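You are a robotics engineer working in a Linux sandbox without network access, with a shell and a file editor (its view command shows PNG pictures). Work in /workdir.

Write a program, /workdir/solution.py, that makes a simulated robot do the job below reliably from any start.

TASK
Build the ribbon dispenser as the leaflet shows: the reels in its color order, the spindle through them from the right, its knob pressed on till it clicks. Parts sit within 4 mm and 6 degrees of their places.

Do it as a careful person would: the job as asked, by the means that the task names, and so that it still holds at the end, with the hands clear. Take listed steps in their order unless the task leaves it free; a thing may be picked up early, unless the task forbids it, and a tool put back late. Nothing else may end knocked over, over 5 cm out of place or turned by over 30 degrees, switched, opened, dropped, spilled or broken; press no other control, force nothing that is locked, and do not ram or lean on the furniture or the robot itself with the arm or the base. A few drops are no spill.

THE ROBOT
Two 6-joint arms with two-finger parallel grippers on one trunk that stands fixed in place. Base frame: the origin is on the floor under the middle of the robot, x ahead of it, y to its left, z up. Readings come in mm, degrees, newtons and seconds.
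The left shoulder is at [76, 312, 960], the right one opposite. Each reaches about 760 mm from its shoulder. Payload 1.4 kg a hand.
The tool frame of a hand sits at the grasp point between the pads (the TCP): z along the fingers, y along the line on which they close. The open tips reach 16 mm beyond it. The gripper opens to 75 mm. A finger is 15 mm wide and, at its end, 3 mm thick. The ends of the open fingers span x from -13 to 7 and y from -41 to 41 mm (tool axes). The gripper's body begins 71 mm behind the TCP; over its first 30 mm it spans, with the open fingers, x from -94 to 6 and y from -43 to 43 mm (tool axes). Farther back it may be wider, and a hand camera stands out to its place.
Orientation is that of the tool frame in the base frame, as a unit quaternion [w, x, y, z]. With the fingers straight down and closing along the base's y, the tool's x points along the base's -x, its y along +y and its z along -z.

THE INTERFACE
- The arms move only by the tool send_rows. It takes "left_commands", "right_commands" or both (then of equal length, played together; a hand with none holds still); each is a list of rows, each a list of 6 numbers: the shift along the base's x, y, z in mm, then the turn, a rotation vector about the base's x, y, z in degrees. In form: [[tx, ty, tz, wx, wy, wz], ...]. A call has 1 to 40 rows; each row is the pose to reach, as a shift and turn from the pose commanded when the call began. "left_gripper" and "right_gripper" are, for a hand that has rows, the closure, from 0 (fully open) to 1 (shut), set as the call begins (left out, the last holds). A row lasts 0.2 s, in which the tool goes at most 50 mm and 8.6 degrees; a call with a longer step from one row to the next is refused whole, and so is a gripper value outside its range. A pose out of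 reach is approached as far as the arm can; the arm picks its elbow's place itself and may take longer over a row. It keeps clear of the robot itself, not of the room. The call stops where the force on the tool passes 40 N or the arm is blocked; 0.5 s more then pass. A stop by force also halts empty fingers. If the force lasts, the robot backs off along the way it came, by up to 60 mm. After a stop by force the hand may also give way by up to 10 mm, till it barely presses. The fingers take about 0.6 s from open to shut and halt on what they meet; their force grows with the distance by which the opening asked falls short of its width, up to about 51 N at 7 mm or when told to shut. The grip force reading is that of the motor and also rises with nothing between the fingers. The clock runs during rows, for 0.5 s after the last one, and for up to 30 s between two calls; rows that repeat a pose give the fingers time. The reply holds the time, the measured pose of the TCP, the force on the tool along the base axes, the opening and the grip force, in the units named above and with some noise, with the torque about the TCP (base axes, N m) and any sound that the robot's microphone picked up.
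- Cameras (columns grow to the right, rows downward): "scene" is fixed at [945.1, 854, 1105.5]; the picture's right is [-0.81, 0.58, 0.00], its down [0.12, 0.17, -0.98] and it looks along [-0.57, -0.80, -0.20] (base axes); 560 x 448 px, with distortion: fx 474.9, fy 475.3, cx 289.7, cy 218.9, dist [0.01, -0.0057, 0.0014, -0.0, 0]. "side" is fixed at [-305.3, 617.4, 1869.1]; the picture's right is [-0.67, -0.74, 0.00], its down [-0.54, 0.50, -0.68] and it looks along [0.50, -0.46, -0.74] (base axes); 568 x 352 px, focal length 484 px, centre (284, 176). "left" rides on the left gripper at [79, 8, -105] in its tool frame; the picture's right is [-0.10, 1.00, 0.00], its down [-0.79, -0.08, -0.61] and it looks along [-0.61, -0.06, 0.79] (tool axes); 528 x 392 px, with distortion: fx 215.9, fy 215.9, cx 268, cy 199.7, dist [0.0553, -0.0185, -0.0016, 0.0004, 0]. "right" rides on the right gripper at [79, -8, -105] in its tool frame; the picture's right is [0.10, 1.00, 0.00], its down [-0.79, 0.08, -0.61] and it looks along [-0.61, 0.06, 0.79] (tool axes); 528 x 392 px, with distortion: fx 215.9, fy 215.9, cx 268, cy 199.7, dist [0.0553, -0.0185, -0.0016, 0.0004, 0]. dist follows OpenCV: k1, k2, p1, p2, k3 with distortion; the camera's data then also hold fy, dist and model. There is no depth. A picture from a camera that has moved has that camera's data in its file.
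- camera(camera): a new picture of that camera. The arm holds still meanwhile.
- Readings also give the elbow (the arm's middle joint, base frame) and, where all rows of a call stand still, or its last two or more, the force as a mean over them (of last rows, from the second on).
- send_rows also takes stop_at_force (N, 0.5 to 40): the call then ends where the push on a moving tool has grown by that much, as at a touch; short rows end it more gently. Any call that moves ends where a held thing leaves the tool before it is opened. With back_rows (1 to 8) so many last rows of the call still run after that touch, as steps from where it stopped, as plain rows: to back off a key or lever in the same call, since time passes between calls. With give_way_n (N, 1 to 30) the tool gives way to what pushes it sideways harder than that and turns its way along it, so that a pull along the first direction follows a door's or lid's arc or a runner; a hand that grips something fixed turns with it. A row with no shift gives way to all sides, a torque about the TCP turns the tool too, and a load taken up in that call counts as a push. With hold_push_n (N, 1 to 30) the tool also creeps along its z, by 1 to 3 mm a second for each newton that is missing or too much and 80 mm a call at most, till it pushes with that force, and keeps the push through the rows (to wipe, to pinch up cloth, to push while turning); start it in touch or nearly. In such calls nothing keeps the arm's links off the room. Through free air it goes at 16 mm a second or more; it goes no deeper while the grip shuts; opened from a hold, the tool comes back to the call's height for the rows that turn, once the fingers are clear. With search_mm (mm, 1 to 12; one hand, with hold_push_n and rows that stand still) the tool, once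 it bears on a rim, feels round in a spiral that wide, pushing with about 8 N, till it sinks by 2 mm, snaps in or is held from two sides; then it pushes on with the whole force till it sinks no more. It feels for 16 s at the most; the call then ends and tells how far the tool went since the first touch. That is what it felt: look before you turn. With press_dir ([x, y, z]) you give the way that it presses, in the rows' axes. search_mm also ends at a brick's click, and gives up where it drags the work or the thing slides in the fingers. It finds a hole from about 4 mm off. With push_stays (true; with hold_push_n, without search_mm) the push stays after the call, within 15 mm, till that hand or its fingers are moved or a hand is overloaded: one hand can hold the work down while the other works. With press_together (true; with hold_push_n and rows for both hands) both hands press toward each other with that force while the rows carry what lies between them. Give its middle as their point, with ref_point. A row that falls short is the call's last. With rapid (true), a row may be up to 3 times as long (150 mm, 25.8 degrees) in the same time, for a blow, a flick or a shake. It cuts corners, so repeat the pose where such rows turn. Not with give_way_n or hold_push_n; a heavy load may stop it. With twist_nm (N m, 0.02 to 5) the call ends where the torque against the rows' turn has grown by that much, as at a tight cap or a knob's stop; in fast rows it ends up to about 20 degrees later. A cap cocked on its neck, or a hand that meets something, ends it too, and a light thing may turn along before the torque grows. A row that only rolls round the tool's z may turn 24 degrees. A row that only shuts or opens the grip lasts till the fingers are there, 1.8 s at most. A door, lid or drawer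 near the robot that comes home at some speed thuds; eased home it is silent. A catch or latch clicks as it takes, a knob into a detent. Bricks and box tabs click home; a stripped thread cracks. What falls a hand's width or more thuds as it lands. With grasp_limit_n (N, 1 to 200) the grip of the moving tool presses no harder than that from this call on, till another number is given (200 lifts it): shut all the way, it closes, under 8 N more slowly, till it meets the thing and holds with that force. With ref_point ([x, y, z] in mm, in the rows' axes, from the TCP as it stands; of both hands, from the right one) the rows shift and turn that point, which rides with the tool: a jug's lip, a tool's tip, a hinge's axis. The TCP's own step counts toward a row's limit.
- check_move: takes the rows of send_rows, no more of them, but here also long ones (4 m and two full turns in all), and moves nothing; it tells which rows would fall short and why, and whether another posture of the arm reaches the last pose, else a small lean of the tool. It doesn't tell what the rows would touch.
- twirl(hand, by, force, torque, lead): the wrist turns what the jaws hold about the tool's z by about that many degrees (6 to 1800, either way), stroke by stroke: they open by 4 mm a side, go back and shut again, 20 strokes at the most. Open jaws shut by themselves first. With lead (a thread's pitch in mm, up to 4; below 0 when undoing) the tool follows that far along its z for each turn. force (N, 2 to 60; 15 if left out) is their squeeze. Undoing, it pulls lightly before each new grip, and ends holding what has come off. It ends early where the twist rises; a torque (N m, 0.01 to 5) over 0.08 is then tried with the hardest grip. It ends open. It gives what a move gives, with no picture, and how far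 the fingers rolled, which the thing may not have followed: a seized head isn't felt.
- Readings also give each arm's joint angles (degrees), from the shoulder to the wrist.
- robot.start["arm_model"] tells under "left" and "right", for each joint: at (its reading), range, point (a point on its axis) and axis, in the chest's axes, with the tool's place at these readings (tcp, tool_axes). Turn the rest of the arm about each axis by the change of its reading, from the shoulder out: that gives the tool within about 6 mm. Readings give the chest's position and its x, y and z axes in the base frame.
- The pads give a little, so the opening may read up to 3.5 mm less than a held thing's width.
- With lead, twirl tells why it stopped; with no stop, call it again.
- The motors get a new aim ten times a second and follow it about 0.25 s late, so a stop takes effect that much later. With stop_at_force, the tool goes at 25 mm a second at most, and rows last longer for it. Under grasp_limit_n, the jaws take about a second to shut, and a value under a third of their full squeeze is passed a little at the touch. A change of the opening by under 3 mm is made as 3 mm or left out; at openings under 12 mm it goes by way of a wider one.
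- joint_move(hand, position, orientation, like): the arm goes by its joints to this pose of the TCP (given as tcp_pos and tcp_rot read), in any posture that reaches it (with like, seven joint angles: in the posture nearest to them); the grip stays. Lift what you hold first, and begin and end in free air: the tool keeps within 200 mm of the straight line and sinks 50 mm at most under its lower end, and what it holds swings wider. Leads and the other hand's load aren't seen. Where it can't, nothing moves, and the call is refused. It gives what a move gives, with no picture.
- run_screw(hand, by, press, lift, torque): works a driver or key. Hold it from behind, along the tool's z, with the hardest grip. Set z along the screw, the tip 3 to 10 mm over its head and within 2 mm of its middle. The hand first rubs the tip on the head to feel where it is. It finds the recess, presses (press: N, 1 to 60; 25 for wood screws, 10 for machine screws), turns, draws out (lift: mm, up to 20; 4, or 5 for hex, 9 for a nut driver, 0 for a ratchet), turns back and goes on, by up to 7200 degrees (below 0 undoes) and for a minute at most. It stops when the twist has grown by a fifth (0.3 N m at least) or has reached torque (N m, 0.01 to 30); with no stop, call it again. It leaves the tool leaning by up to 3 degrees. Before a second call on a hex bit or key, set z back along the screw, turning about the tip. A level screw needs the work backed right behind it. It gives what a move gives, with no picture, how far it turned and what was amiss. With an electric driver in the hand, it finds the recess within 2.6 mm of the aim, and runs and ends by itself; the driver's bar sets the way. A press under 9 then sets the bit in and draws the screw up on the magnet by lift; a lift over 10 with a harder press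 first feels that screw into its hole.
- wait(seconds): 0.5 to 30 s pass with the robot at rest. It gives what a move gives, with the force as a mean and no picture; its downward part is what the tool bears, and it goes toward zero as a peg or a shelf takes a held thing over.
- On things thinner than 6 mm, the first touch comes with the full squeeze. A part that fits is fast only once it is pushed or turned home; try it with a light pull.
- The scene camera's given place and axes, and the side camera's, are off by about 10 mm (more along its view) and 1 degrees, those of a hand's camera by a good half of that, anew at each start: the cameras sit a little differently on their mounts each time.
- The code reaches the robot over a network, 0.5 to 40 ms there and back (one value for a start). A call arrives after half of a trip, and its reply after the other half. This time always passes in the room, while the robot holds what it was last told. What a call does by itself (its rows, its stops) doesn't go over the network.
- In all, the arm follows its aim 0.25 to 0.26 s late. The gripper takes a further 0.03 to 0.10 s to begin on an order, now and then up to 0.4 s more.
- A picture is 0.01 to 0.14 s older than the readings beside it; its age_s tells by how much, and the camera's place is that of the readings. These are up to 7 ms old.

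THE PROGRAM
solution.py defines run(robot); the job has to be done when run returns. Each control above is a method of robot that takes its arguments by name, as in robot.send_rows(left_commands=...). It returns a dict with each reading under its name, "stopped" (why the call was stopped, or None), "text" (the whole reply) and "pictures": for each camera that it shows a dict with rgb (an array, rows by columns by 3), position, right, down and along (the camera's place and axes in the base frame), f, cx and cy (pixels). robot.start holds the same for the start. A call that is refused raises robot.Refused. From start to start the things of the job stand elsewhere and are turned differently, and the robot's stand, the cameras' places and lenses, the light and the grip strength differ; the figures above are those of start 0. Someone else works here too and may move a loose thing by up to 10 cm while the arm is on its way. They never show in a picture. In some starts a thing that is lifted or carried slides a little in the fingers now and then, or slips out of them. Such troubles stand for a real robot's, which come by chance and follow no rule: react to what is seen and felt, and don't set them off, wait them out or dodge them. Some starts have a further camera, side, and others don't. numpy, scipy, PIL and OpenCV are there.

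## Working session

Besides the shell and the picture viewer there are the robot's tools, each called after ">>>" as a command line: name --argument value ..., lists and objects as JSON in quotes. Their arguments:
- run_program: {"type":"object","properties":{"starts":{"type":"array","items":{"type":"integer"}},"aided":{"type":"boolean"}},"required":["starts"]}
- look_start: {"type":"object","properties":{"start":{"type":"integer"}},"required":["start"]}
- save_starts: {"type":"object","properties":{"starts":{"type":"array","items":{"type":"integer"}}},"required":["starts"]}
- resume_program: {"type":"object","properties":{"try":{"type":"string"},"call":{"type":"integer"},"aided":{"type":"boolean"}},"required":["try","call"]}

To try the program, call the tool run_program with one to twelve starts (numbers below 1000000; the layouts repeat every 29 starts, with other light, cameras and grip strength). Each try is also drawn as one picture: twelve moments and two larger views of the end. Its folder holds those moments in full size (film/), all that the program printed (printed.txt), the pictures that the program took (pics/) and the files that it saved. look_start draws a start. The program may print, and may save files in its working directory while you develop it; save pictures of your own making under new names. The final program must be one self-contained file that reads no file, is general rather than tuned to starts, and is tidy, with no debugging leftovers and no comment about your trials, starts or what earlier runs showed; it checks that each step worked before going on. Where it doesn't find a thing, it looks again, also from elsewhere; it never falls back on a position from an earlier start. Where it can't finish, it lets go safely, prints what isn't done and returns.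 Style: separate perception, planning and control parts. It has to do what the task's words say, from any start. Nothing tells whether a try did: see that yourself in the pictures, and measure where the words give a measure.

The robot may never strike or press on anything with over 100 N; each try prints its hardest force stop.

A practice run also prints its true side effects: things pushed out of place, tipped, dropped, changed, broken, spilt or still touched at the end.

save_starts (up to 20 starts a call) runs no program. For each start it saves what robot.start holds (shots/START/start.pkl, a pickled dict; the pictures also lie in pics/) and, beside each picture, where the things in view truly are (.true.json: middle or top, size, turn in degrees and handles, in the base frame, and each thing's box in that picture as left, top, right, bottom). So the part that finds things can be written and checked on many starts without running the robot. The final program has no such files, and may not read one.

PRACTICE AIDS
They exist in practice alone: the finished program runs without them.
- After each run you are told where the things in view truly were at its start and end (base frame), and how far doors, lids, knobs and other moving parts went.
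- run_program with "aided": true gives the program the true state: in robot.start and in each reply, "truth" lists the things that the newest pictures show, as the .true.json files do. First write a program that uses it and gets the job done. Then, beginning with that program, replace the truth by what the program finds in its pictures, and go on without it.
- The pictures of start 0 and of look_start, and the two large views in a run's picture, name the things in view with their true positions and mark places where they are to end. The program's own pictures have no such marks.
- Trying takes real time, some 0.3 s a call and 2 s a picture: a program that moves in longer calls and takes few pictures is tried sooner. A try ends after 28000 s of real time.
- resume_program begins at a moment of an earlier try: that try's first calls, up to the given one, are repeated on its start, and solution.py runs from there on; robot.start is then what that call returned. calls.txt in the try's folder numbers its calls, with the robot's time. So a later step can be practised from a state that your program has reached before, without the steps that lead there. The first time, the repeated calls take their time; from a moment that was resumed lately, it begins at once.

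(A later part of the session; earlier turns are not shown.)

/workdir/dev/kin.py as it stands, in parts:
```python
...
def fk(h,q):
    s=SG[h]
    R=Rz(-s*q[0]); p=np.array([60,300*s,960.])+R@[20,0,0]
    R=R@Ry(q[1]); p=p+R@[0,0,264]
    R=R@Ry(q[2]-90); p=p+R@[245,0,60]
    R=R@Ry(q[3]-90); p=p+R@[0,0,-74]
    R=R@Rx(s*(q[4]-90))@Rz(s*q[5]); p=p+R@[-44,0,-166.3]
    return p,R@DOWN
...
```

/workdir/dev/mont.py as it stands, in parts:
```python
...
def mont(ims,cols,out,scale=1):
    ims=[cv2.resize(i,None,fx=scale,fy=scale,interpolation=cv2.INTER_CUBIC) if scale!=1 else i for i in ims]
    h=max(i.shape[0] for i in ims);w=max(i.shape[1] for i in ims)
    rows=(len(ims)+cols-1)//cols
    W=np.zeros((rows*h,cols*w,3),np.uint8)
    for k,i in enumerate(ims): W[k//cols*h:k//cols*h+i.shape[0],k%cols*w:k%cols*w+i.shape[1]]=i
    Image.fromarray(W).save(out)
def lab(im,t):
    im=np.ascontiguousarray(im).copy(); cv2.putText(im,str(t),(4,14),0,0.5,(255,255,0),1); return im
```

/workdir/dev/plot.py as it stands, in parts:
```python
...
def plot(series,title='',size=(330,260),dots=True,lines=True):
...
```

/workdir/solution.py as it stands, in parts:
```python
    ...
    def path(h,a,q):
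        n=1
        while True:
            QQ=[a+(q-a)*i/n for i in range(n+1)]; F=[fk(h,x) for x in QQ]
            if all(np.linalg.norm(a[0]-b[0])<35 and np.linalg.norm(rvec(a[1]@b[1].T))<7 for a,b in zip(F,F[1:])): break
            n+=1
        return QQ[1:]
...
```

```bash
cd /workdir; ls -la . src dev runs; cat src/a_geometry.py; cat src/b_picture.py
```

```text
.:
total 40
drwxr-xr-x  9 agent agent 4096 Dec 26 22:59 .
drwxr-xr-x 22 root  root  4096 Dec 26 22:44 ..
drwxr-xr-x  3 agent agent 4096 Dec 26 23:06 dev
drwxr-xr-x  2 agent agent 4096 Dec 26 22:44 pics
drwxr-xr-x  7 agent agent 4096 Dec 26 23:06 runs
drwxr-xr-x 31 agent agent 4096 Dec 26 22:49 shots
-rw-r--r--  1 agent agent 2622 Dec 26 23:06 solution.py
drwxr-xr-x  2 agent agent 4096 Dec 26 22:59 src
drwxr-xr-x  3 agent agent 4096 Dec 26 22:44 start0
drwxr-xr-x  2 agent agent 4096 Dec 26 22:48 view

dev:
total 50668
drwxr-xr-x 3 agent agent     4096 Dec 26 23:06 .
drwxr-xr-x 9 agent agent     4096 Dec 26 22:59 ..
drwxr-xr-x 2 agent agent     4096 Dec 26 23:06 __pycache__
-rw-r--r-- 1 agent agent     2292 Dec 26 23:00 c1.py
-rw-r--r-- 1 agent agent     1408 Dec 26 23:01 c2.py
-rw-r--r-- 1 agent agent      315 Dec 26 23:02 c3.py
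-rw-r--r-- 1 agent agent     2038 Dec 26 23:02 c4.py
-rw-r--r-- 1 agent agent    58642 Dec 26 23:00 cal.pkl
-rw-r--r-- 1 agent agent     1240 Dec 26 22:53 cam.py
-rw-r--r-- 1 agent agent      558 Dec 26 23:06 f1.py
-rw-r--r-- 1 agent agent      839 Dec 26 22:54 g1.py
-rw-r--r-- 1 agent agent      729 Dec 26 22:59 g2.py
-rw-r--r-- 1 agent agent     2727 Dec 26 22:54 grid.py
-rw-r--r-- 1 agent agent     1162 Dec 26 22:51 k0.py
-rw-r--r-- 1 agent agent      497 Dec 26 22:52 k1.py
-rw-r--r-- 1 agent agent     2274 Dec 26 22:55 kin.py
-rw-r--r-- 1 agent agent     1090 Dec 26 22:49 leaf.py
-rw-r--r-- 1 agent agent      265 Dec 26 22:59 lib.py
-rw-r--r-- 1 agent agent      577 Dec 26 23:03 m1.py
-rw-r--r-- 1 agent agent     1457 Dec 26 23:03 m2.py
-rw-r--r-- 1 agent agent     1722 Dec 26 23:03 m3.py
-rw-r--r-- 1 agent agent      584 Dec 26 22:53 mont.py
-rw-r--r-- 1 agent agent     1206 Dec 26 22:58 plot.py
-rw-r--r-- 1 agent agent      482 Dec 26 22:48 tab.py
-rw-r--r-- 1 agent agent     1126 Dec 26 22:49 tab2.py
-rw-r--r-- 1 agent agent 51722410 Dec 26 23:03 views.pkl

runs:
total 28
drwxr-xr-x 7 agent agent 4096 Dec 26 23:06 .
drwxr-xr-x 9 agent agent 4096 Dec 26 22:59 ..
drwxr-xr-x 3 agent agent 4096 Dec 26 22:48 002_start1
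drwxr-xr-x 4 agent agent 4096 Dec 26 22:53 004_start4
drwxr-xr-x 4 agent agent 4096 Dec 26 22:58 005_start2
drwxr-xr-x 4 agent agent 4096 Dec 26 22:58 005_start7
drwxr-xr-x 4 agent agent 4096 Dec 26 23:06 006_start2

src:
total 24
drwxr-xr-x 2 agent agent  4096 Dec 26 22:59 .
drwxr-xr-x 9 agent agent  4096 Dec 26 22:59 ..
-rw-r--r-- 1 agent agent  2465 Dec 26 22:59 a_geometry.py
-rw-r--r-- 1 agent agent 10661 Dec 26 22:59 b_picture.py
import numpy as np
import cv2
from scipy.ndimage import gaussian_filter, map_coordinates
from scipy.optimize import least_squares
from scipy.spatial.transform import Rotation

# ======================================================================================
# Geometry: poses are 4 x 4 matrices, lengths are in mm and angles in degrees.
# ======================================================================================

EX, EY, EZ = np.eye(3)


def unit(v):
    v = np.asarray(v, float)
    return v / np.maximum(np.linalg.norm(v, axis=-1, keepdims=True), 1e-12)


def norm(v):
    return float(np.linalg.norm(v))


def rot(vector):
    """Rotation matrix of a rotation vector."""
    return cv2.Rodrigues(np.radians(np.asarray(vector, float)))[0]


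def rotvec(R):
    return np.degrees(Rotation.from_matrix(R[:3, :3]).as_rotvec())


def rot_x(a):
    c, s = np.cos(np.radians(a)), np.sin(np.radians(a))
    return np.array([[1, 0, 0], [0, c, -s], [0, s, c]])


def rot_y(a):
    c, s = np.cos(np.radians(a)), np.sin(np.radians(a))
    return np.array([[c, 0, s], [0, 1, 0], [-s, 0, c]])


def rot_z(a):
    c, s = np.cos(np.radians(a)), np.sin(np.radians(a))
    return np.array([[c, -s, 0], [s, c, 0], [0, 0, 1]])


def pose(p=(0, 0, 0), R=None):
    T = np.eye(4)
    T[:3, 3] = p
    if R is not None:
        T[:3, :3] = R
    return T


def inverse(T):
    return pose(-T[:3, :3].T @ T[:3, 3], T[:3, :3].T)


def apply(T, points):
    return np.asarray(points, float) @ T[:3, :3].T + T[:3, 3]


def shifted(T, shift):
    return pose(T[:3, 3] + shift, T[:3, :3])


def nudged(T, step):
    """The pose shifted by step[:3] and turned about its own origin by step[3:]."""
    return pose(T[:3, 3] + step[:3], rot(step[3:]) @ T[:3, :3])


def difference(A, B):
    """The step that takes pose B to pose A."""
    return np.r_[A[:3, 3] - B[:3, 3], rotvec(A[:3, :3] @ B[:3, :3].T)]


def angle_between(a, b):
    return float(np.degrees(np.arccos(np.clip(unit(a) @ unit(b), -1, 1))))


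def turn_onto(a, b):
    """The smallest rotation that takes direction a to direction b."""
    axis = np.cross(unit(a), unit(b))
    if norm(axis) < 1e-9:
        axis = np.cross(a, EX if abs(unit(a)[0]) < 0.9 else EY)
    return rot(unit(axis) * angle_between(a, b))


def frame(z, y):
    """Axes with the given z and a y as near as possible to the given one."""
    z = unit(z)
    x = unit(np.cross(y, z))
    return np.column_stack([x, np.cross(z, x), z])


# ======================================================================================
# Perception: pictures, and where their camera stands over the board
#
# The board frame has its origin in the middle of the cutting mat's face, x away from the
# robot, y to its left and z up. The mat's grid gives each picture's true pose in it.
# ======================================================================================

GRID = 20.0
GRID_HALF = np.array([140.0, 400.0])
BOLD_LINE = (2, 0)
MAT_HALF = np.array([154.0, 414.0])


class Picture:
    """An image with its lens, the pose that the robot reads for it and its pose over the board."""

    def __init__(self, data):
        self.rgb = np.asarray(data["rgb"])
        self.height, self.width = self.rgb.shape[:2]
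        u, _, v = np.linalg.svd(np.array([data["right"], data["down"], data["along"]], float).T)
        self.read_pose = pose(data["position"], u @ v)
        self.K = np.array([[data["f"], 0, data["cx"]], [0, data.get("fy", data["f"]), data["cy"]], [0, 0, 1]], float)
        self.dist = np.array(data.get("dist", np.zeros(5)), float)
        self.pose = None
        self.located = False
        self.hidden = np.zeros(self.rgb.shape[:2], bool)
        self.log = np.log(cv2.GaussianBlur(self.rgb.astype(np.float32), (0, 0), 0.6) + 6)
        smooth = np.log(cv2.GaussianBlur(self.rgb.astype(np.float32), (0, 0), 1.2) + 4)
        over_red, over_blue = smooth[..., 1] - smooth[..., 0], smooth[..., 1] - smooth[..., 2]
        self.mat = (over_red > 0.17) & (over_blue > -0.1) & (over_blue < 0.2 + 0.3 * over_red)

    def pixels(self, points):
        """Where points given in the camera's own frame fall in the image."""
        z = np.maximum(points[..., 2], 1e-3)
        x, y = points[..., 0] / z, points[..., 1] / z
        k1, k2, p1, p2, k3 = self.dist
        r = np.minimum(x * x + y * y, 3.0)
        gain = 1 + r * (k1 + r * (k2 + r * k3))
        u = x * gain + 2 * p1 * x * y + p2 * (r + 2 * x * x)
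        v = y * gain + p1 * (r + 2 * y * y) + 2 * p2 * x * y
        return np.stack([self.K[0, 0] * u + self.K[0, 2], self.K[1, 1] * v + self.K[1, 2]], -1)

    def project(self, points):
        return self.pixels(apply(inverse(self.pose), points))

    def rays(self, uv):
        """Unit rays through pixels, in the camera's own frame."""
        uv = np.asarray(uv, float)
        if uv.size == 0:
            return np.zeros((0, 3))
        flat = cv2.undistortPointsIter(uv.reshape(-1, 1, 2), self.K, self.dist, None, None, (3, 12, 1e-6))
        return unit(np.concatenate([flat.reshape(uv.shape), np.ones(uv.shape[:-1] + (1,))], -1))

    def on_plane(self, uv, z=0.0):
        d = self.rays(uv) @ self.pose[:3, :3].T
        return self.pose[:3, 3] + d * ((z - self.pose[2, 3]) / np.minimum(d[..., 2], -1e-3))[..., None]

    def inside(self, uv, margin=2):
        u, v = uv[..., 0], uv[..., 1]
        return (u >= margin) & (u <= self.width - 1 - margin) & (v >= margin) & (v <= self.height - 1 - margin)

    def lookup(self, image, uv):
        u = np.clip(np.rint(uv[..., 0]), 0, self.width - 1).astype(int)
        return image[np.clip(np.rint(uv[..., 1]), 0, self.height - 1).astype(int), u]

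    def open_view(self, uv, margin=2):
        return self.inside(uv, margin) & ~self.lookup(self.hidden, uv)

    def sample(self, image, uv):
        """Bilinear samples of an image at a 2-D array of pixels."""
        uv = np.clip(uv, -1e4, 1e4).astype(np.float32)
        return cv2.remap(image, uv[..., 0], uv[..., 1], cv2.INTER_LINEAR, borderMode=cv2.BORDER_REPLICATE)


class GridLines:
    """The points of a picture that lie on the mat's grid lines, and the camera pose that explains them."""

    def __init__(self, picture):
        self.picture = picture
        mask = cv2.erode((picture.mat & ~picture.hidden).astype(np.uint8), np.ones((5, 5), np.uint8)) > 0
        mask[:3] = mask[-3:] = mask[:, :3] = mask[:, -3:] = False
        grey = np.log(picture.rgb.astype(np.float32).mean(2) + 12)
        gx, gy, xx, yy, xy = (gaussian_filter(grey, 1.0, order=o) for o in ((0, 1), (1, 0), (0, 2), (2, 0), (1, 1)))
        bend = (xx + yy) / 2 - np.hypot((xx - yy) / 2, xy)
        across = 0.5 * np.arctan2(-2 * gaussian_filter(xy, 1.2), -gaussian_filter(xx - yy, 1.2))
        nx, ny = np.cos(across), np.sin(across)
        offset = -(gx * nx + gy * ny) / np.minimum(bend, -1e-6)
        noise = 1.48 * np.median(np.abs(xy[mask])) if mask.any() else 1.0
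        keep = mask & (bend < -3 * noise) & (abs(offset * nx) <= 0.55) & (abs(offset * ny) <= 0.55)
        _, labels, stats, _ = cv2.connectedComponentsWithStats(keep.astype(np.uint8))
        keep &= stats[labels, cv2.CC_STAT_AREA] >= 4
        v, u = np.nonzero(keep)
        uv, normal = np.c_[u + (offset * nx)[keep], v + (offset * ny)[keep]], np.c_[nx[keep], ny[keep]]
        self.strength = -bend[keep]
        self.ray = picture.rays(uv)
        self.beside = picture.rays(uv + normal)
        self.plane = unit(np.cross(self.ray, picture.rays(uv + normal[:, ::-1] * [-1, 1])))

    def _sorted(self, T, every=1):
        """Points sharp enough to use: index, the coordinate that their line fixes, and mm per pixel."""
        R = T[:3, :3]
        d, e, m = self.ray[::every] @ R.T, self.beside[::every] @ R.T, abs(self.plane[::every] @ R.T)
        axis = (m[:, 0] < m[:, 1]).astype(int)
        rows = np.arange(len(d))
        step = e[rows, axis] / np.minimum(e[:, 2], -1e-3) - d[rows, axis] / np.minimum(d[:, 2], -1e-3)
        coarse = np.maximum(abs(step) * T[2, 3], 0.05)
        use = (d[:, 2] < -0.15) & (m[rows, 1 - axis] < 0.3) & (coarse < 3.5)
        return rows[use] * every, axis[use], coarse[use]

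    def refine(self, T, tolerances, every=1):
        """Pulls the pose onto the nearest lines. Gives it with the number and share of points that fit and its spread."""
        index, axis, coarse = self._sorted(T, every)
        if len(index) < 60:
            return T, 0, 0.0, np.full(6, 99.0)
        rows = np.arange(len(index))
        for tolerance in tolerances:
            d = self.ray[index] @ T[:3, :3].T
            reach = d * (T[2, 3] / -np.minimum(d[:, 2], -0.05))[:, None]
            place = (T[:3, 3] + reach)[rows, axis]
            miss = (place - GRID * np.round(place / GRID)) / coarse
            slope = np.eye(3)[axis]
            slope[:, 2] = -d[rows, axis] / np.minimum(d[:, 2], -0.05)
            J = np.c_[slope, np.radians(np.cross(reach, slope))] / coarse[:, None]
            weight = 1 / (1 + (miss / tolerance) ** 2) ** 2
            H = J.T @ (J * weight[:, None]) + np.eye(6) * 0.01
            T = nudged(T, -np.linalg.solve(H, J.T @ (weight * miss)))
        fits = abs(miss) < 0.8
        return T, int(fits.sum()) * every, float(fits.mean()), 0.35 * np.sqrt(np.diag(np.linalg.inv(H)))

    def lock(self, T, lean):
        """Searches leans and heights round the pose for the one under which the lines come out evenly spaced."""
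        index, axis, coarse = self._sorted(T)
        if len(index) < 150:
            return []
        near = np.argsort(coarse)[:max(150, int(0.6 * len(index)))]
        near = near[::max(1, len(near) // 500)]
        index, axis = index[near], axis[near]
        rows = np.arange(len(index))
        heights = T[2, 3] + np.arange(-25, 26, 1.5)
        found = []
        for a in np.arange(-lean, lean + 0.1, 1.5):
            for b in np.arange(-lean, lean + 0.1, 1.5):
                R = rot([a, b, 0]) @ T[:3, :3]
                m = self.plane[index] @ R.T
                R = rot_z(-np.degrees(np.angle(np.sum(np.exp(4j * np.arctan2(m[:, 1], m[:, 0]))))) / 4) @ R
                d = self.ray[index] @ R.T
                waves = np.exp(2j * np.pi / GRID * heights[:, None] * (d[rows, axis] / -np.minimum(d[:, 2], -0.05)))
                sums = np.stack([waves[:, axis == k].sum(1) for k in (0, 1)], 1)
                best = np.argmax(abs(sums).sum(1))
                xy = -np.angle(sums[best]) * GRID / (2 * np.pi)
                xy += GRID * np.round((T[:2, 3] - xy) / GRID)
                found.append((abs(sums[best]).sum(), pose([*xy, heights[best]], R)))
        found.sort(key=lambda f: -f[0])
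        return [f[1] for f in found[:6]]

    def count_squares(self, T, guess, spread):
        """Shifts a pose that fits the grid by whole squares, till the mat's rim and bold lines fit as well."""
        picture = self.picture
        index, axis, coarse = self._sorted(T)
        d = self.ray[index] @ T[:3, :3].T
        place = (T[:3, 3] + d * (T[2, 3] / -d[:, 2])[:, None])[:, :2]
        picture.pose = T
        v, u = np.nonzero(cv2.erode(picture.mat.astype(np.uint8), np.ones((3, 3), np.uint8))[::3, ::3])
        green = picture.on_plane(np.c_[u, v] * 3.0)
        green = green[np.linalg.norm(green - T[:3, 3], axis=1) < 3.5 * T[2, 3], :2]
        shift = np.zeros(3)
        for k in (0, 1):
            mine = (axis == k) & (coarse < 2.2)
            line = np.round(place[mine, k] / GRID).astype(int)
            strength = np.log(self.strength[index][mine])
            strength = strength - (np.median(strength) if len(strength) else 0)
            bold = [strength[line % 5 == r].sum() / ((line % 5 == r).sum() + 30) for r in range(5)]
            steps = np.arange(-8, 9) + int(round((guess[k, 3] - T[k, 3]) / GRID))
            costs = [150 * np.mean(abs(green[:, k] + s * GRID) > MAT_HALF[k] + 2)
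                     + 150 * np.mean(abs(place[:, k] + s * GRID) > GRID_HALF[k] + 3)
                     - 15 * bold[(BOLD_LINE[k] - s) % 5]
                     + 0.5 * ((T[k, 3] + s * GRID - guess[k, 3]) / spread) ** 2 for s in steps]
            shift[k] = steps[int(np.argmin(costs))] * GRID
        return shifted(T, shift)


def locate(picture, guess, spread):
    """Sets the picture's pose over the board from the grid, starting from a guess that is good to about spread mm."""
    lines = GridLines(picture)
    tight = (1.0, 0.7, 0.6, 0.5, 0.5)
    T, count, share, sigma = lines.refine(guess, (4, 3, 2, 1.5, 1.2) + tight)
    searched = share < 0.75
    if searched:
        tries = [lines.refine(start, (2, 2, 1.5, 1.2) + tight, every=3) for start in lines.lock(guess, 4.5 if spread < 8 else 7.5)]
        if tries:
            T, count, share, sigma = lines.refine(max(tries, key=lambda t: t[2])[0], tight)
    picture.located = count >= 250 and share >= 0.7 and max(sigma[:3]) < 0.8
    if picture.located and (searched or spread > 4 or norm(T[:2, 3] - guess[:2, 3]) > 6):
        T = lines.count_squares(T, guess, spread)
    picture.pose = T if picture.located else guess
    picture.grid_fit = (count, share, sigma)
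    return picture.located
```

```bash
cd /workdir; cat solution.py; echo ------; cat dev/lib.py; echo -----; cat dev/kin.py; echo -----; cat dev/c1.py; echo -----; cat dev/c4.py; echo ----; cat dev/mont.py dev/plot.py
```

```text
import sys
sys.path.insert(0,'/workdir/dev')
from c1 import *
from kin import fk,ik,tool,qmeas,SG,rvec,ok
def run(robot):
    st=robot.start
    qc={h:qmeas(h,st) for h in SG}; Q={h:qc[h].copy() for h in SG}
    log=[];pics=[]
    def play(h,QQ,tag='',**kw):
        p0,R0=fk(h,qc[h]); rows=[]
        for q in QQ:
            p,R=fk(h,q); rows.append([float(x) for x in np.r_[p-p0,rvec(R@R0.T)]])
        r=robot.send_rows(**{h+'_commands':rows},**kw); qc[h]=np.array(QQ[-1])
        if r['stopped']: print(r['text'])
        q=qmeas(h,r); log.append((tag,h,np.array(QQ),Q[h],q)); Q[h]=q; return r
    def path(h,a,q):
        n=1
        while True:
            QQ=[a+(q-a)*i/n for i in range(n+1)]; F=[fk(h,x) for x in QQ]
            if all(np.linalg.norm(a[0]-b[0])<35 and np.linalg.norm(rvec(a[1]@b[1].T))<7 for a,b in zip(F,F[1:])): break
            n+=1
        return QQ[1:]
    def goq(h,q,tag='',hold=1,**kw): return play(h,path(h,qc[h],q)+[q]*hold,tag,**kw)
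    goq('right',ik('right',np.array([300,-420,980]),tool(0,10))[0])
    goq('left',ik('left',np.array([300,420,980]),tool(0,10))[0])
    rng=np.random.default_rng(0)
    h='left'
    q0=ik(h,np.array([520,120,900]),tool(-10,50))[0]; goq(h,q0,'pre')
    band=np.array([.4,1.75,1.35,1.2,1.05,1.0]); g=np.array([0,.1,.3,.1,0,0])
    for k in range(40):
        d=rng.choice([-1,1],6); a=rng.uniform(0,1,6)*[.5,1.2,1.2,1.5,1.5,1.5]
        c=Q[h]-g; play(h,[c,c+d*(band+a),c],'pulse1')
    goq(h,q0,'pre')
    for k in range(40):
        d=rng.choice([-1,1],6); a=rng.uniform(-.2,.8,6)
        c=Q[h]-g; play(h,[c,c+d*(band+a),c+d*(band+a),c+d*a],'pulse2')
    goq(h,q0,'pre')
    for k in range(40):
        d=rng.choice([-1,1],6); a=rng.uniform(-.2,2,6)
        c=Q[h]-g; play(h,[c+d*band*.8]+[c+d*(band+a*i/4) for i in(1,2,3,4,4)],'ramp')
    for amp,n in((1.6,10),(1.6,20),(2.2,20),(1.3,16)):
      for k in range(12):
        c=q0+rng.uniform(-1,1,6)
        play(h,[c]+[c+(-1)**i*band*(amp+(.7-amp)*i/(n-1)) for i in range(n)]+[c],'dither%g_%d'%(amp,n))
    # gripper views
    goq('left',ik('left',np.array([330,300,980]),tool(0,10))[0])
    def both(name):
        for h in SG: pics.append((name,h,Q[h],robot.camera(camera=h)['pictures'][h]))
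    for roll,grip in((0,0.),(0,.7),(90,0.),(90,.7),(-90,.7),(45,.7)):
        goq('right',ik('right',np.array([400,-100,860]),tool(0,0,0,roll))[0],right_gripper=grip,hold=4)
        goq('left',ik('left',np.array([400,20,880]),tool(-90,50))[0],hold=3)
        both('%d_%g'%(roll,grip))
        goq('left',ik('left',np.array([380,80,900]),tool(-70,40))[0])
    pickle.dump((log,pics),open('log.pkl','wb'))
------
import glob,pickle,sys,time,os
sys.path.insert(0,'/workdir/dev')
for _f in sorted(glob.glob('/workdir/src/*.py')): exec(compile(open(_f).read(),_f,'exec'))
from mont import mont,lab
from plot import plot
np.set_printoptions(precision=2,suppress=True,linewidth=170)
-----
import numpy as np
from scipy.spatial.transform import Rotation as Ro
def rot(v): return Ro.from_rotvec(np.radians(np.asarray(v,float))).as_matrix()
def rvec(R): return np.degrees(Ro.from_matrix(R).as_rotvec())
def quat2R(q): return Ro.from_quat([q[1],q[2],q[3],q[0]]).as_matrix()
def Rx(a): return rot([a,0,0])
def Ry(a): return rot([0,a,0])
def Rz(a): return rot([0,0,a])
DOWN=np.diag([-1.,1,-1])
SG={'left':1,'right':-1}
LIM=np.array([[-148,173],[-88,118],[2,175],[-88,88],[2,178],[-118,118]],float)
def fk(h,q):
    s=SG[h]
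    R=Rz(-s*q[0]); p=np.array([60,300*s,960.])+R@[20,0,0]
    R=R@Ry(q[1]); p=p+R@[0,0,264]
    R=R@Ry(q[2]-90); p=p+R@[245,0,60]
    R=R@Ry(q[3]-90); p=p+R@[0,0,-74]
    R=R@Rx(s*(q[4]-90))@Rz(s*q[5]); p=p+R@[-44,0,-166.3]
    return p,R@DOWN
def ik(h,p,R):
    s=SG[h]; M=R@DOWN
    W=p-M@[-44,0,-166.3]-np.array([60,300*s,960.])
    psi=np.arctan2(W[1],W[0]); A=Rz(-np.degrees(psi))@M
    z=A[:,2]
    th=np.arctan2(z[0],z[2]); a5=-np.arcsin(np.clip(z[1],-1,1))
    B=Rx(-np.degrees(a5))@Ry(-np.degrees(th))@A
    a6=np.arctan2(B[1,0],B[0,0])
    r=np.hypot(W[0],W[1])-20+74*np.sin(th); k=W[2]+74*np.cos(th)
    L1,L2=264,np.hypot(245,60); d=np.hypot(r,k)
    c=(d*d-L1*L1-L2*L2)/(2*L1*L2)
    if abs(c)>1: return None,d
    e=np.arccos(c)
    q2=np.arctan2(r,k)-np.arctan2(L2*np.sin(e),L1+L2*np.cos(e))
    q3=np.degrees(e)+np.degrees(np.arctan2(60,245))
    q2=np.degrees(q2)
    return np.array([-s*np.degrees(psi),q2,q3,np.degrees(th)+180-q2-q3,90+s*np.degrees(a5),s*np.degrees(a6)]),d
def ok(h,p,R,m=3):
    q,d=ik(h,p,R)
    return q is not None and d<510 and np.all(q>LIM[:,0]+m) and np.all(q<LIM[:,1]-m)
def tool(yaw,tilt,side=0,roll=0):
    "heading yaw, leaning outward by tilt, sideways by side, rolled"
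    return Rz(yaw)@Ry(-tilt)@Rx(side)@Rz(roll)@DOWN
def jac(h,q):
    p,R=fk(h,q); J=np.zeros((6,6))
    for i in range(6):
        d=np.zeros(6); d[i]=1e-3; p2,R2=fk(h,q+d); J[:3,i]=(p2-p)/1e-3; J[3:,i]=rvec(R2@R.T)/1e-3
    return J
def qmeas(h,r):
    q=np.delete(np.array(r[h+'_joint angles'],float),2); p,R=fk(h,q); J=jac(h,q)
    e=np.r_[(np.array(r[h+'_tcp_pos'])-p)/.1,rvec(quat2R(r[h+'_tcp_rot'])@R.T)/.05,np.zeros(6)]
    A=np.vstack([J[:3]/.1,J[3:]/.05,np.eye(6)/.04])
    return q+np.linalg.lstsq(A,e,rcond=None)[0]
-----
from lib import *
import kin
out=pickle.load(open('dev/cal.pkl','rb'))
def chain(h,q,dl=np.zeros((6,6))):
    s=kin.SG[h]; F=[]
    T=pose([60,300*s,960.],rot_z(-s*q[0]));F.append((T,-s*EZ))
    T=T@pose([20,0,0],rot_y(q[1]));F.append((T,EY))
    T=T@pose([0,0,264],rot_y(q[2]-90));F.append((T,EY))
    T=T@pose([245,0,60],rot_y(q[3]-90));F.append((T,EY))
    T=T@pose([0,0,-74],rot_x(s*(q[4]-90)));F.append((T,s*EX))
    T=T@pose([0,0,0],rot_z(s*q[5]));F.append((T,s*EZ))
    return T@pose([-44,0,-166.3],kin.DOWN),F
def grav(h,q):
    T,F=chain(h,q)
    masses=[(1,1.4,[0,0,132]),(2,1.0,[122,0,50]),(3,.45,[0,0,-55]),(4,.4,[0,0,-10]),(5,.7,[-5,0,-70])]
    tau=np.zeros(6)
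    for j,(Tj,a) in enumerate(F):
        for k,m,c in masses:
            if k>=j: tau[j]+=np.cross(apply(F[k][0],c)-Tj[:3,3],[0,0,-9.81*m])@(Tj[:3,:3]@a)/1000
    return tau
if __name__=='__main__':
  for (s,h),v in out.items():
    M=[inverse(chain(h,x[0])[0])@x[2] for x in v]; M0=M[0]
    D=np.array([difference(m,M0) for m in M]); M0=nudged(M0,D.mean(0))
    print(s,h,'mount',M0[:3,3],D.std(0))
    G=np.array([grav(h,x[0]) for x in v]); Q=np.array([x[0] for x in v]); E=np.array([x[1]-x[0] for x in v])
    feats={'off':np.ones_like(G),'grav':G,'sgn':np.tanh(G/.05),'back':np.clip(E/np.array([.3,1.2,1,1,.8,.8]),-1,1),'gain':(Q-Q.mean(0))/57.3,'sq':((Q-Q.mean(0))/57.3)**2}
    for use in (['off'],['off','grav'],['off','back'],['off','gain'],['off','grav','back'],['off','grav','sgn'],['off','grav','sgn','back'],['off','grav','sgn','back','gain','sq']):
        def res(p,prior=True):
            r=[]
            for i,x in enumerate(v):
                dq=sum(p[12+6*k:18+6*k]*feats[u][i] for k,u in enumerate(use))
                T=inverse(nudged(x[4],p[:6]))@chain(h,x[0]+dq)[0]@nudged(M0,p[6:12])
                r.append(difference(x[3],T))
            r=np.array(r)
            return np.r_[(r/[.5,.5,.5,.15,.15,.15]).ravel(),p[:6]/[3,3,3,.5,.5,.5],p[6:12]/[4,4,4,1,1,1],p[12:]/3] if prior else r
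        f=least_squares(res,np.zeros(12+6*len(use)),max_nfev=5); r=res(f.x,False)
        print('   ',use,r.std(0))
        if use in(['off','grav'],['off','grav','sgn','back']): print('        board',f.x[:6],'mount',f.x[6:12]);print('       ',*[f'{u} {f.x[12+6*k:18+6*k]}' for k,u in enumerate(use)])
-----
from c1 import *
def mount(h):
    s=kin.SG[h]; u,_,v=np.linalg.svd(np.array([[-0.0977*s,0.9952,0],[-0.7868,-0.0772*s,-0.6124],[-0.6095,-0.0598*s,0.7905]]).T)
    return pose([79.4,7.6*s,-105],u@v)
def twist(F,Tc,axis,rotation=True):
    a=F[:3,:3]@axis
    return np.r_[np.radians(np.cross(a,Tc[:3,3]-F[:3,3])),a] if rotation else np.r_[a,0,0,0]
for (s,h),v in out.items():
  v=[x for i,x in enumerate(v) if (s,h,i)!=(7,'right',2)]
  print(s,h)
  for use in(['grav','back'],['grav','back','r'],['grav','back','r','t'],['grav','back','r','side'],['grav','back','r','gs']):
    names=None;A=[];Y=[]
    for q,qc,_,P,B in v:
        T,F=chain(h,q); Tc=T@mount(h); G=grav(h,q); e=np.clip((qc-q)/np.array([.3,1.2,1,1,.8,.8]),-1,1)
        cols=[]
        for k in range(3):
            cols+=[('Bt',3 if k<2 else 1,twist(B,Tc,np.eye(3)[k],False)),('Br',.5 if k==2 else .01,twist(B,Tc,np.eye(3)[k])),('Mt',5,twist(Tc,Tc,np.eye(3)[k],False)),('Mr',.7,twist(Tc,Tc,np.eye(3)[k]))]
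        for j,(Fj,a) in enumerate(F):
            tw=twist(Fj,Tc,a)
            cols+=[('off',3,tw),('grav',.5,tw*G[j]),('back',.2,tw*e[j])]
            if 'gs' in use: cols+=[('gs',.2,tw*np.tanh(G[j]/.15)),('gb',.2,tw*e[j]*np.exp(-(G[j]/.3)**2))]
            if 'r' in use: cols+=[('r%d'%j,1,twist(Fj,Tc,np.eye(3)[k])) for k in range(3) if a[k]==0]
            if 't' in use: cols+=[('t%d'%j,2,twist(Fj,Tc,np.eye(3)[k],False)) for k in range(3)]
        if 'side' in use: cols+=[('side',.3,twist(F[0][0],Tc,EY)*G[1]),('side',.3,twist(F[0][0],Tc,EZ,False)*G[1])]
        A.append(np.array([c[2] for c in cols]).T); Y.append(difference(B@P,Tc))
    A=np.array(A);Y=np.array(Y); sig=np.array([c[1] for c in cols]); w=1/np.array([.3,.3,.3,.07,.07,.07])
    AA=np.vstack([(A*w[:,None]).reshape(-1,len(sig)),np.diag(1/sig)]); p=np.linalg.lstsq(AA,np.r_[(Y*w).ravel(),0*sig],rcond=None)[0]
    print('  ',use,(Y-A@p).std(0))
    if len(use)==3:
        N=[c[0] for c in cols]; print('     ',*[f'{n} {p[[i for i in range(len(N)) if N[i]==n]]}' for n in dict.fromkeys(N)])
----
import sys,pickle,numpy as np,cv2
from PIL import Image
def mont(ims,cols,out,scale=1):
    ims=[cv2.resize(i,None,fx=scale,fy=scale,interpolation=cv2.INTER_CUBIC) if scale!=1 else i for i in ims]
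    h=max(i.shape[0] for i in ims);w=max(i.shape[1] for i in ims)
    rows=(len(ims)+cols-1)//cols
    W=np.zeros((rows*h,cols*w,3),np.uint8)
    for k,i in enumerate(ims): W[k//cols*h:k//cols*h+i.shape[0],k%cols*w:k%cols*w+i.shape[1]]=i
    Image.fromarray(W).save(out)
def lab(im,t):
    im=np.ascontiguousarray(im).copy(); cv2.putText(im,str(t),(4,14),0,0.5,(255,255,0),1); return im
import numpy as np,cv2
COL=[(200,0,0),(0,140,0),(0,0,220),(200,120,0),(150,0,170),(0,160,170),(90,90,90)]
def plot(series,title='',size=(330,260),dots=True,lines=True):
    w,h=size; im=np.full((h,w,3),255,np.uint8)
    xs=np.concatenate([np.asarray(s[0],float) for s in series]); ys=np.concatenate([np.asarray(s[1],float) for s in series])
    x0,x1,y0,y1=xs.min(),xs.max()+1e-9,ys.min(),ys.max()+1e-9
    P=lambda x,y:(int(38+(x-x0)/(x1-x0)*(w-46)),int(h-18-(y-y0)/(y1-y0)*(h-38)))
    def ticks(a,b):
        s=10**np.floor(np.log10((b-a)/3)); s*= 5 if (b-a)/s>20 else 2 if (b-a)/s>8 else 1
        return np.arange(np.ceil(a/s),np.floor(b/s)+1)*s
    for t in ticks(x0,x1): cv2.line(im,P(t,y0),P(t,y1),(225,)*3); cv2.putText(im,'%g'%round(t,4),(P(t,y0)[0]-8,h-4),0,.33,(0,0,0))
    for t in ticks(y0,y1): cv2.line(im,P(x0,t),P(x1,t),(225,)*3); cv2.putText(im,'%g'%round(t,4),(0,P(x0,t)[1]+3),0,.33,(0,0,0))
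    for k,s in enumerate(series):
        pts=[P(x,y) for x,y in zip(s[0],s[1])]
        if lines: cv2.polylines(im,[np.array(pts)],False,COL[k%7],1,cv2.LINE_AA)
        if dots:
            for p in pts: cv2.circle(im,p,2,COL[k%7],-1)
    cv2.putText(im,title,(40,12),0,.42,(0,0,0)); return im
```

```bash
cd /workdir; sed -i "s#open('dev/cal.pkl'#open('/workdir/dev/cal.pkl'#" dev/c1.py; python -c "import solution"
```

```text
(no output)
```

>>> run_program --starts '[2]' --aided true

```text
start 2: the program crashed; ended at 138 s after 105 calls; force stops 0; side effects: none; picture: runs/007_start2/film.png
truly, at the start (base frame, mm): dispenser base middle [555.0, 10.0, 771.0], turned -90.0 degrees; end post middle [605.0, 210.0, 799.0], turned -90.0 degrees; end post middle [605.0, 290.0, 799.0], turned -90.0 degrees; ribbon reel middle [499.0, -164.0, 760.0], turned 103.0 degrees; ribbon reel middle [425.0, 310.0, 760.0], turned 127.0 degrees; ribbon reel middle [518.0, -268.0, 760.0], turned -125.0 degrees; ribbon reel middle [468.0, 180.0, 760.0], turned 177.0 degrees; ribbon reel middle [510.0, 260.0, 760.0], turned -122.0 degrees; reel spindle middle [409.0, 5.0, 765.0], turned -180.0 degrees; top rail middle [712.0, -310.0, 753.0], turned -15.0 degrees; spindle knob middle [429.0, -200.0, 759.0], turned 107.0 degrees; ribbon dispenser board middle [515.0, 10.0, 752.0], turned -90.0 degrees
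truly, at the end (base frame, mm): dispenser base middle [555.0, 10.0, 771.0], turned -90.0 degrees; end post middle [605.0, 210.0, 799.0], turned -90.0 degrees; end post middle [605.0, 290.0, 799.0], turned -90.0 degrees; ribbon reel middle [499.0, -164.0, 760.0], turned 103.0 degrees; ribbon reel middle [425.0, 310.0, 760.0], turned 127.0 degrees; ribbon reel middle [518.0, -268.0, 760.0], turned -125.0 degrees; ribbon reel middle [468.0, 180.0, 760.0], turned 177.0 degrees; ribbon reel middle [510.0, 260.0, 760.0], turned -122.0 degrees; reel spindle middle [409.0, 5.0, 765.0], turned -180.0 degrees; top rail middle [712.0, -310.0, 753.0], turned -15.0 degrees; spindle knob middle [429.0, -200.0, 759.0], turned 107.0 degrees; ribbon dispenser board middle [515.0, 10.0, 752.0], turned -90.0 degrees; ribbon dispenser leaflet middle [808.0, 31.0, 873.0], turned -87.0 degrees
Traceback (most recent call last):
  File "solution.py", line 40, in run
    c=Q[h]-g; play(h,[c+d*band*.8]+[c+d*(band+a*i/4) for i in(1,2,3,4,4)],'ramp')
              ~~~~^^^^^^^^^^^^^^^^^^^^^^^^^^^^^^^^^^^^^^^^^^^^^^^^^^^^^^^^^^^^^^^
  File "solution.py", line 13, in play
    r=robot.send_rows(**{h+'_commands':rows},**kw); qc[h]=np.array(QQ[-1])
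Refused: row 1 steps farther than a row can; nothing moved
```

```bash
cd /workdir; python - <<'E'
s=open('solution.py').read()
s=s.replace("""        p0,R0=fk(h,qc[h]); rows=[]
        for q in QQ:""","""        p0,R0=fk(h,qc[h]); rows=[]
        if tag=='ramp' or tag.startswith('pulse'): QQ=path(h,qc[h],QQ[0])+list(QQ[1:])
        for q in QQ:""")
s=s.replace("<35 and","<45 and").replace("<7 for","<8.3 for")
s=s.replace("""    for k in range(40):
        d=rng.choice([-1,1],6); a=rng.uniform(0,1,6)""","""    for k in range(40):
        d=np.where(abs(Q[h]-q0)>4,np.sign(q0-Q[h]),rng.choice([-1,1],6)); a=rng.uniform(0,1,6)""")
s=s.replace("d=rng.choice([-1,1],6); a=rng.uniform(-","d=np.where(abs(Q[h]-q0)>4,np.sign(q0-Q[h]),rng.choice([-1,1],6)); a=rng.uniform(-")
s=s.replace("""        r=robot.send_rows(**{h+'_commands':rows},**kw); qc[h]=np.array(QQ[-1])
""","""        try: r=robot.send_rows(**{h+'_commands':rows},**kw)
        except robot.Refused: r=robot.send_rows(**{h+'_commands':rows},rapid=True,**kw); tag+='R'
        qc[h]=np.array(QQ[-1])
""")
open('solution.py','w').write(s)
E
python -c "import solution"; cp solution.py dev/exp_fine.py
```

```text
(no output)
```

>>> run_program --starts '[2]' --aided true

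```text
start 2: the program ran to its end; ended at 420 s after 252 calls; force stops 0; side effects: none; picture: runs/008_start2/film.png
truly, at the start (base frame, mm): dispenser base middle [555.0, 10.0, 771.0], turned -90.0 degrees; end post middle [605.0, 210.0, 799.0], turned -90.0 degrees; end post middle [605.0, 290.0, 799.0], turned -90.0 degrees; ribbon reel middle [499.0, -164.0, 760.0], turned 103.0 degrees; ribbon reel middle [425.0, 310.0, 760.0], turned 127.0 degrees; ribbon reel middle [518.0, -268.0, 760.0], turned -125.0 degrees; ribbon reel middle [468.0, 180.0, 760.0], turned 177.0 degrees; ribbon reel middle [510.0, 260.0, 760.0], turned -122.0 degrees; reel spindle middle [409.0, 5.0, 765.0], turned -180.0 degrees; top rail middle [712.0, -310.0, 753.0], turned -15.0 degrees; spindle knob middle [429.0, -200.0, 759.0], turned 107.0 degrees; ribbon dispenser board middle [515.0, 10.0, 752.0], turned -90.0 degrees
truly, at the end (base frame, mm): dispenser base middle [555.0, 10.0, 771.0], turned -90.0 degrees; end post middle [605.0, 210.0, 799.0], turned -90.0 degrees; end post middle [605.0, 290.0, 799.0], turned -90.0 degrees; ribbon reel middle [499.0, -164.0, 760.0], turned 103.0 degrees; ribbon reel middle [425.0, 310.0, 760.0], turned 127.0 degrees; ribbon reel middle [518.0, -268.0, 760.0], turned -125.0 degrees; ribbon reel middle [468.0, 180.0, 760.0], turned 177.0 degrees; ribbon reel middle [510.0, 260.0, 760.0], turned -122.0 degrees; reel spindle middle [409.0, 5.0, 765.0], turned -180.0 degrees; top rail middle [712.0, -310.0, 753.0], turned -15.0 degrees; spindle knob middle [429.0, -200.0, 759.0], turned 107.0 degrees; ribbon dispenser board middle [515.0, 10.0, 752.0], turned -90.0 degrees; ribbon dispenser leaflet middle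 [808.0, 31.0, 873.0], turned -87.0 degrees
```

```bash
cd /workdir; cat > dev/f2.py <<'E'
from lib import *
import kin
log,pics=pickle.load(open('runs/008_start2/log.pkl','rb'))
ims=[]
for tag in('pulse1','pulse2','ramp'):
    L=[l for l in log if l[0]==tag]
    for j in range(6):
        X=[];Y=[]
        for _,h,QQ,a,b in L:
            e=QQ[-3:,j]-a[j]; X.append(e[np.argmax(abs(e))]); Y.append(b[j]-a[j])
        ims.append(plot([(X,Y)],f'{tag} q{j+1}',lines=False,size=(300,260)))
mont(ims,6,'view/a.png')
for tag in dict.fromkeys(l[0] for l in log):
    if tag.startswith('dither'):
        L=[l for l in log if l[0]==tag]
        E=np.array([l[4]-l[2][-1] for l in L]); P=np.array([kin.fk('left',l[4])[0]-kin.fk('left',l[2][-1])[0] for l in L])
        print(tag,len(L),E.mean(0),E.std(0),P.mean(0),P.std(0))
mont([lab(p[3]['rgb'][::-1,::-1],p[0]+p[1]) for p in pics],4,'view/b.png')
E
python dev/f2.py
```

```text
dither1.6_10R 12 [ 0.    0.32  0.48 -0.16  0.17 -0.01] [0.14 0.38 0.33 0.26 0.19 0.28] [-2.    1.4  -5.32] [1.62 1.24 3.53]
dither1.6_20R 12 [ 0.03  0.29  0.5  -0.09  0.15 -0.03] [0.14 0.4  0.22 0.32 0.12 0.25] [-2.35  1.32 -5.38] [1.09 1.38 3.68]
dither2.2_20R 12 [ 0.07  0.02  0.52 -0.03  0.14 -0.03] [0.14 0.25 0.39 0.25 0.14 0.17] [-2.5   0.97 -3.45] [1.92 1.42 2.6 ]
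dither1.3_16R 12 [ 0.08  0.25  0.48 -0.02  0.07 -0.08] [0.18 0.48 0.27 0.45 0.29 0.29] [-2.64  0.74 -5.11] [1.95 1.61 5.1 ]
```

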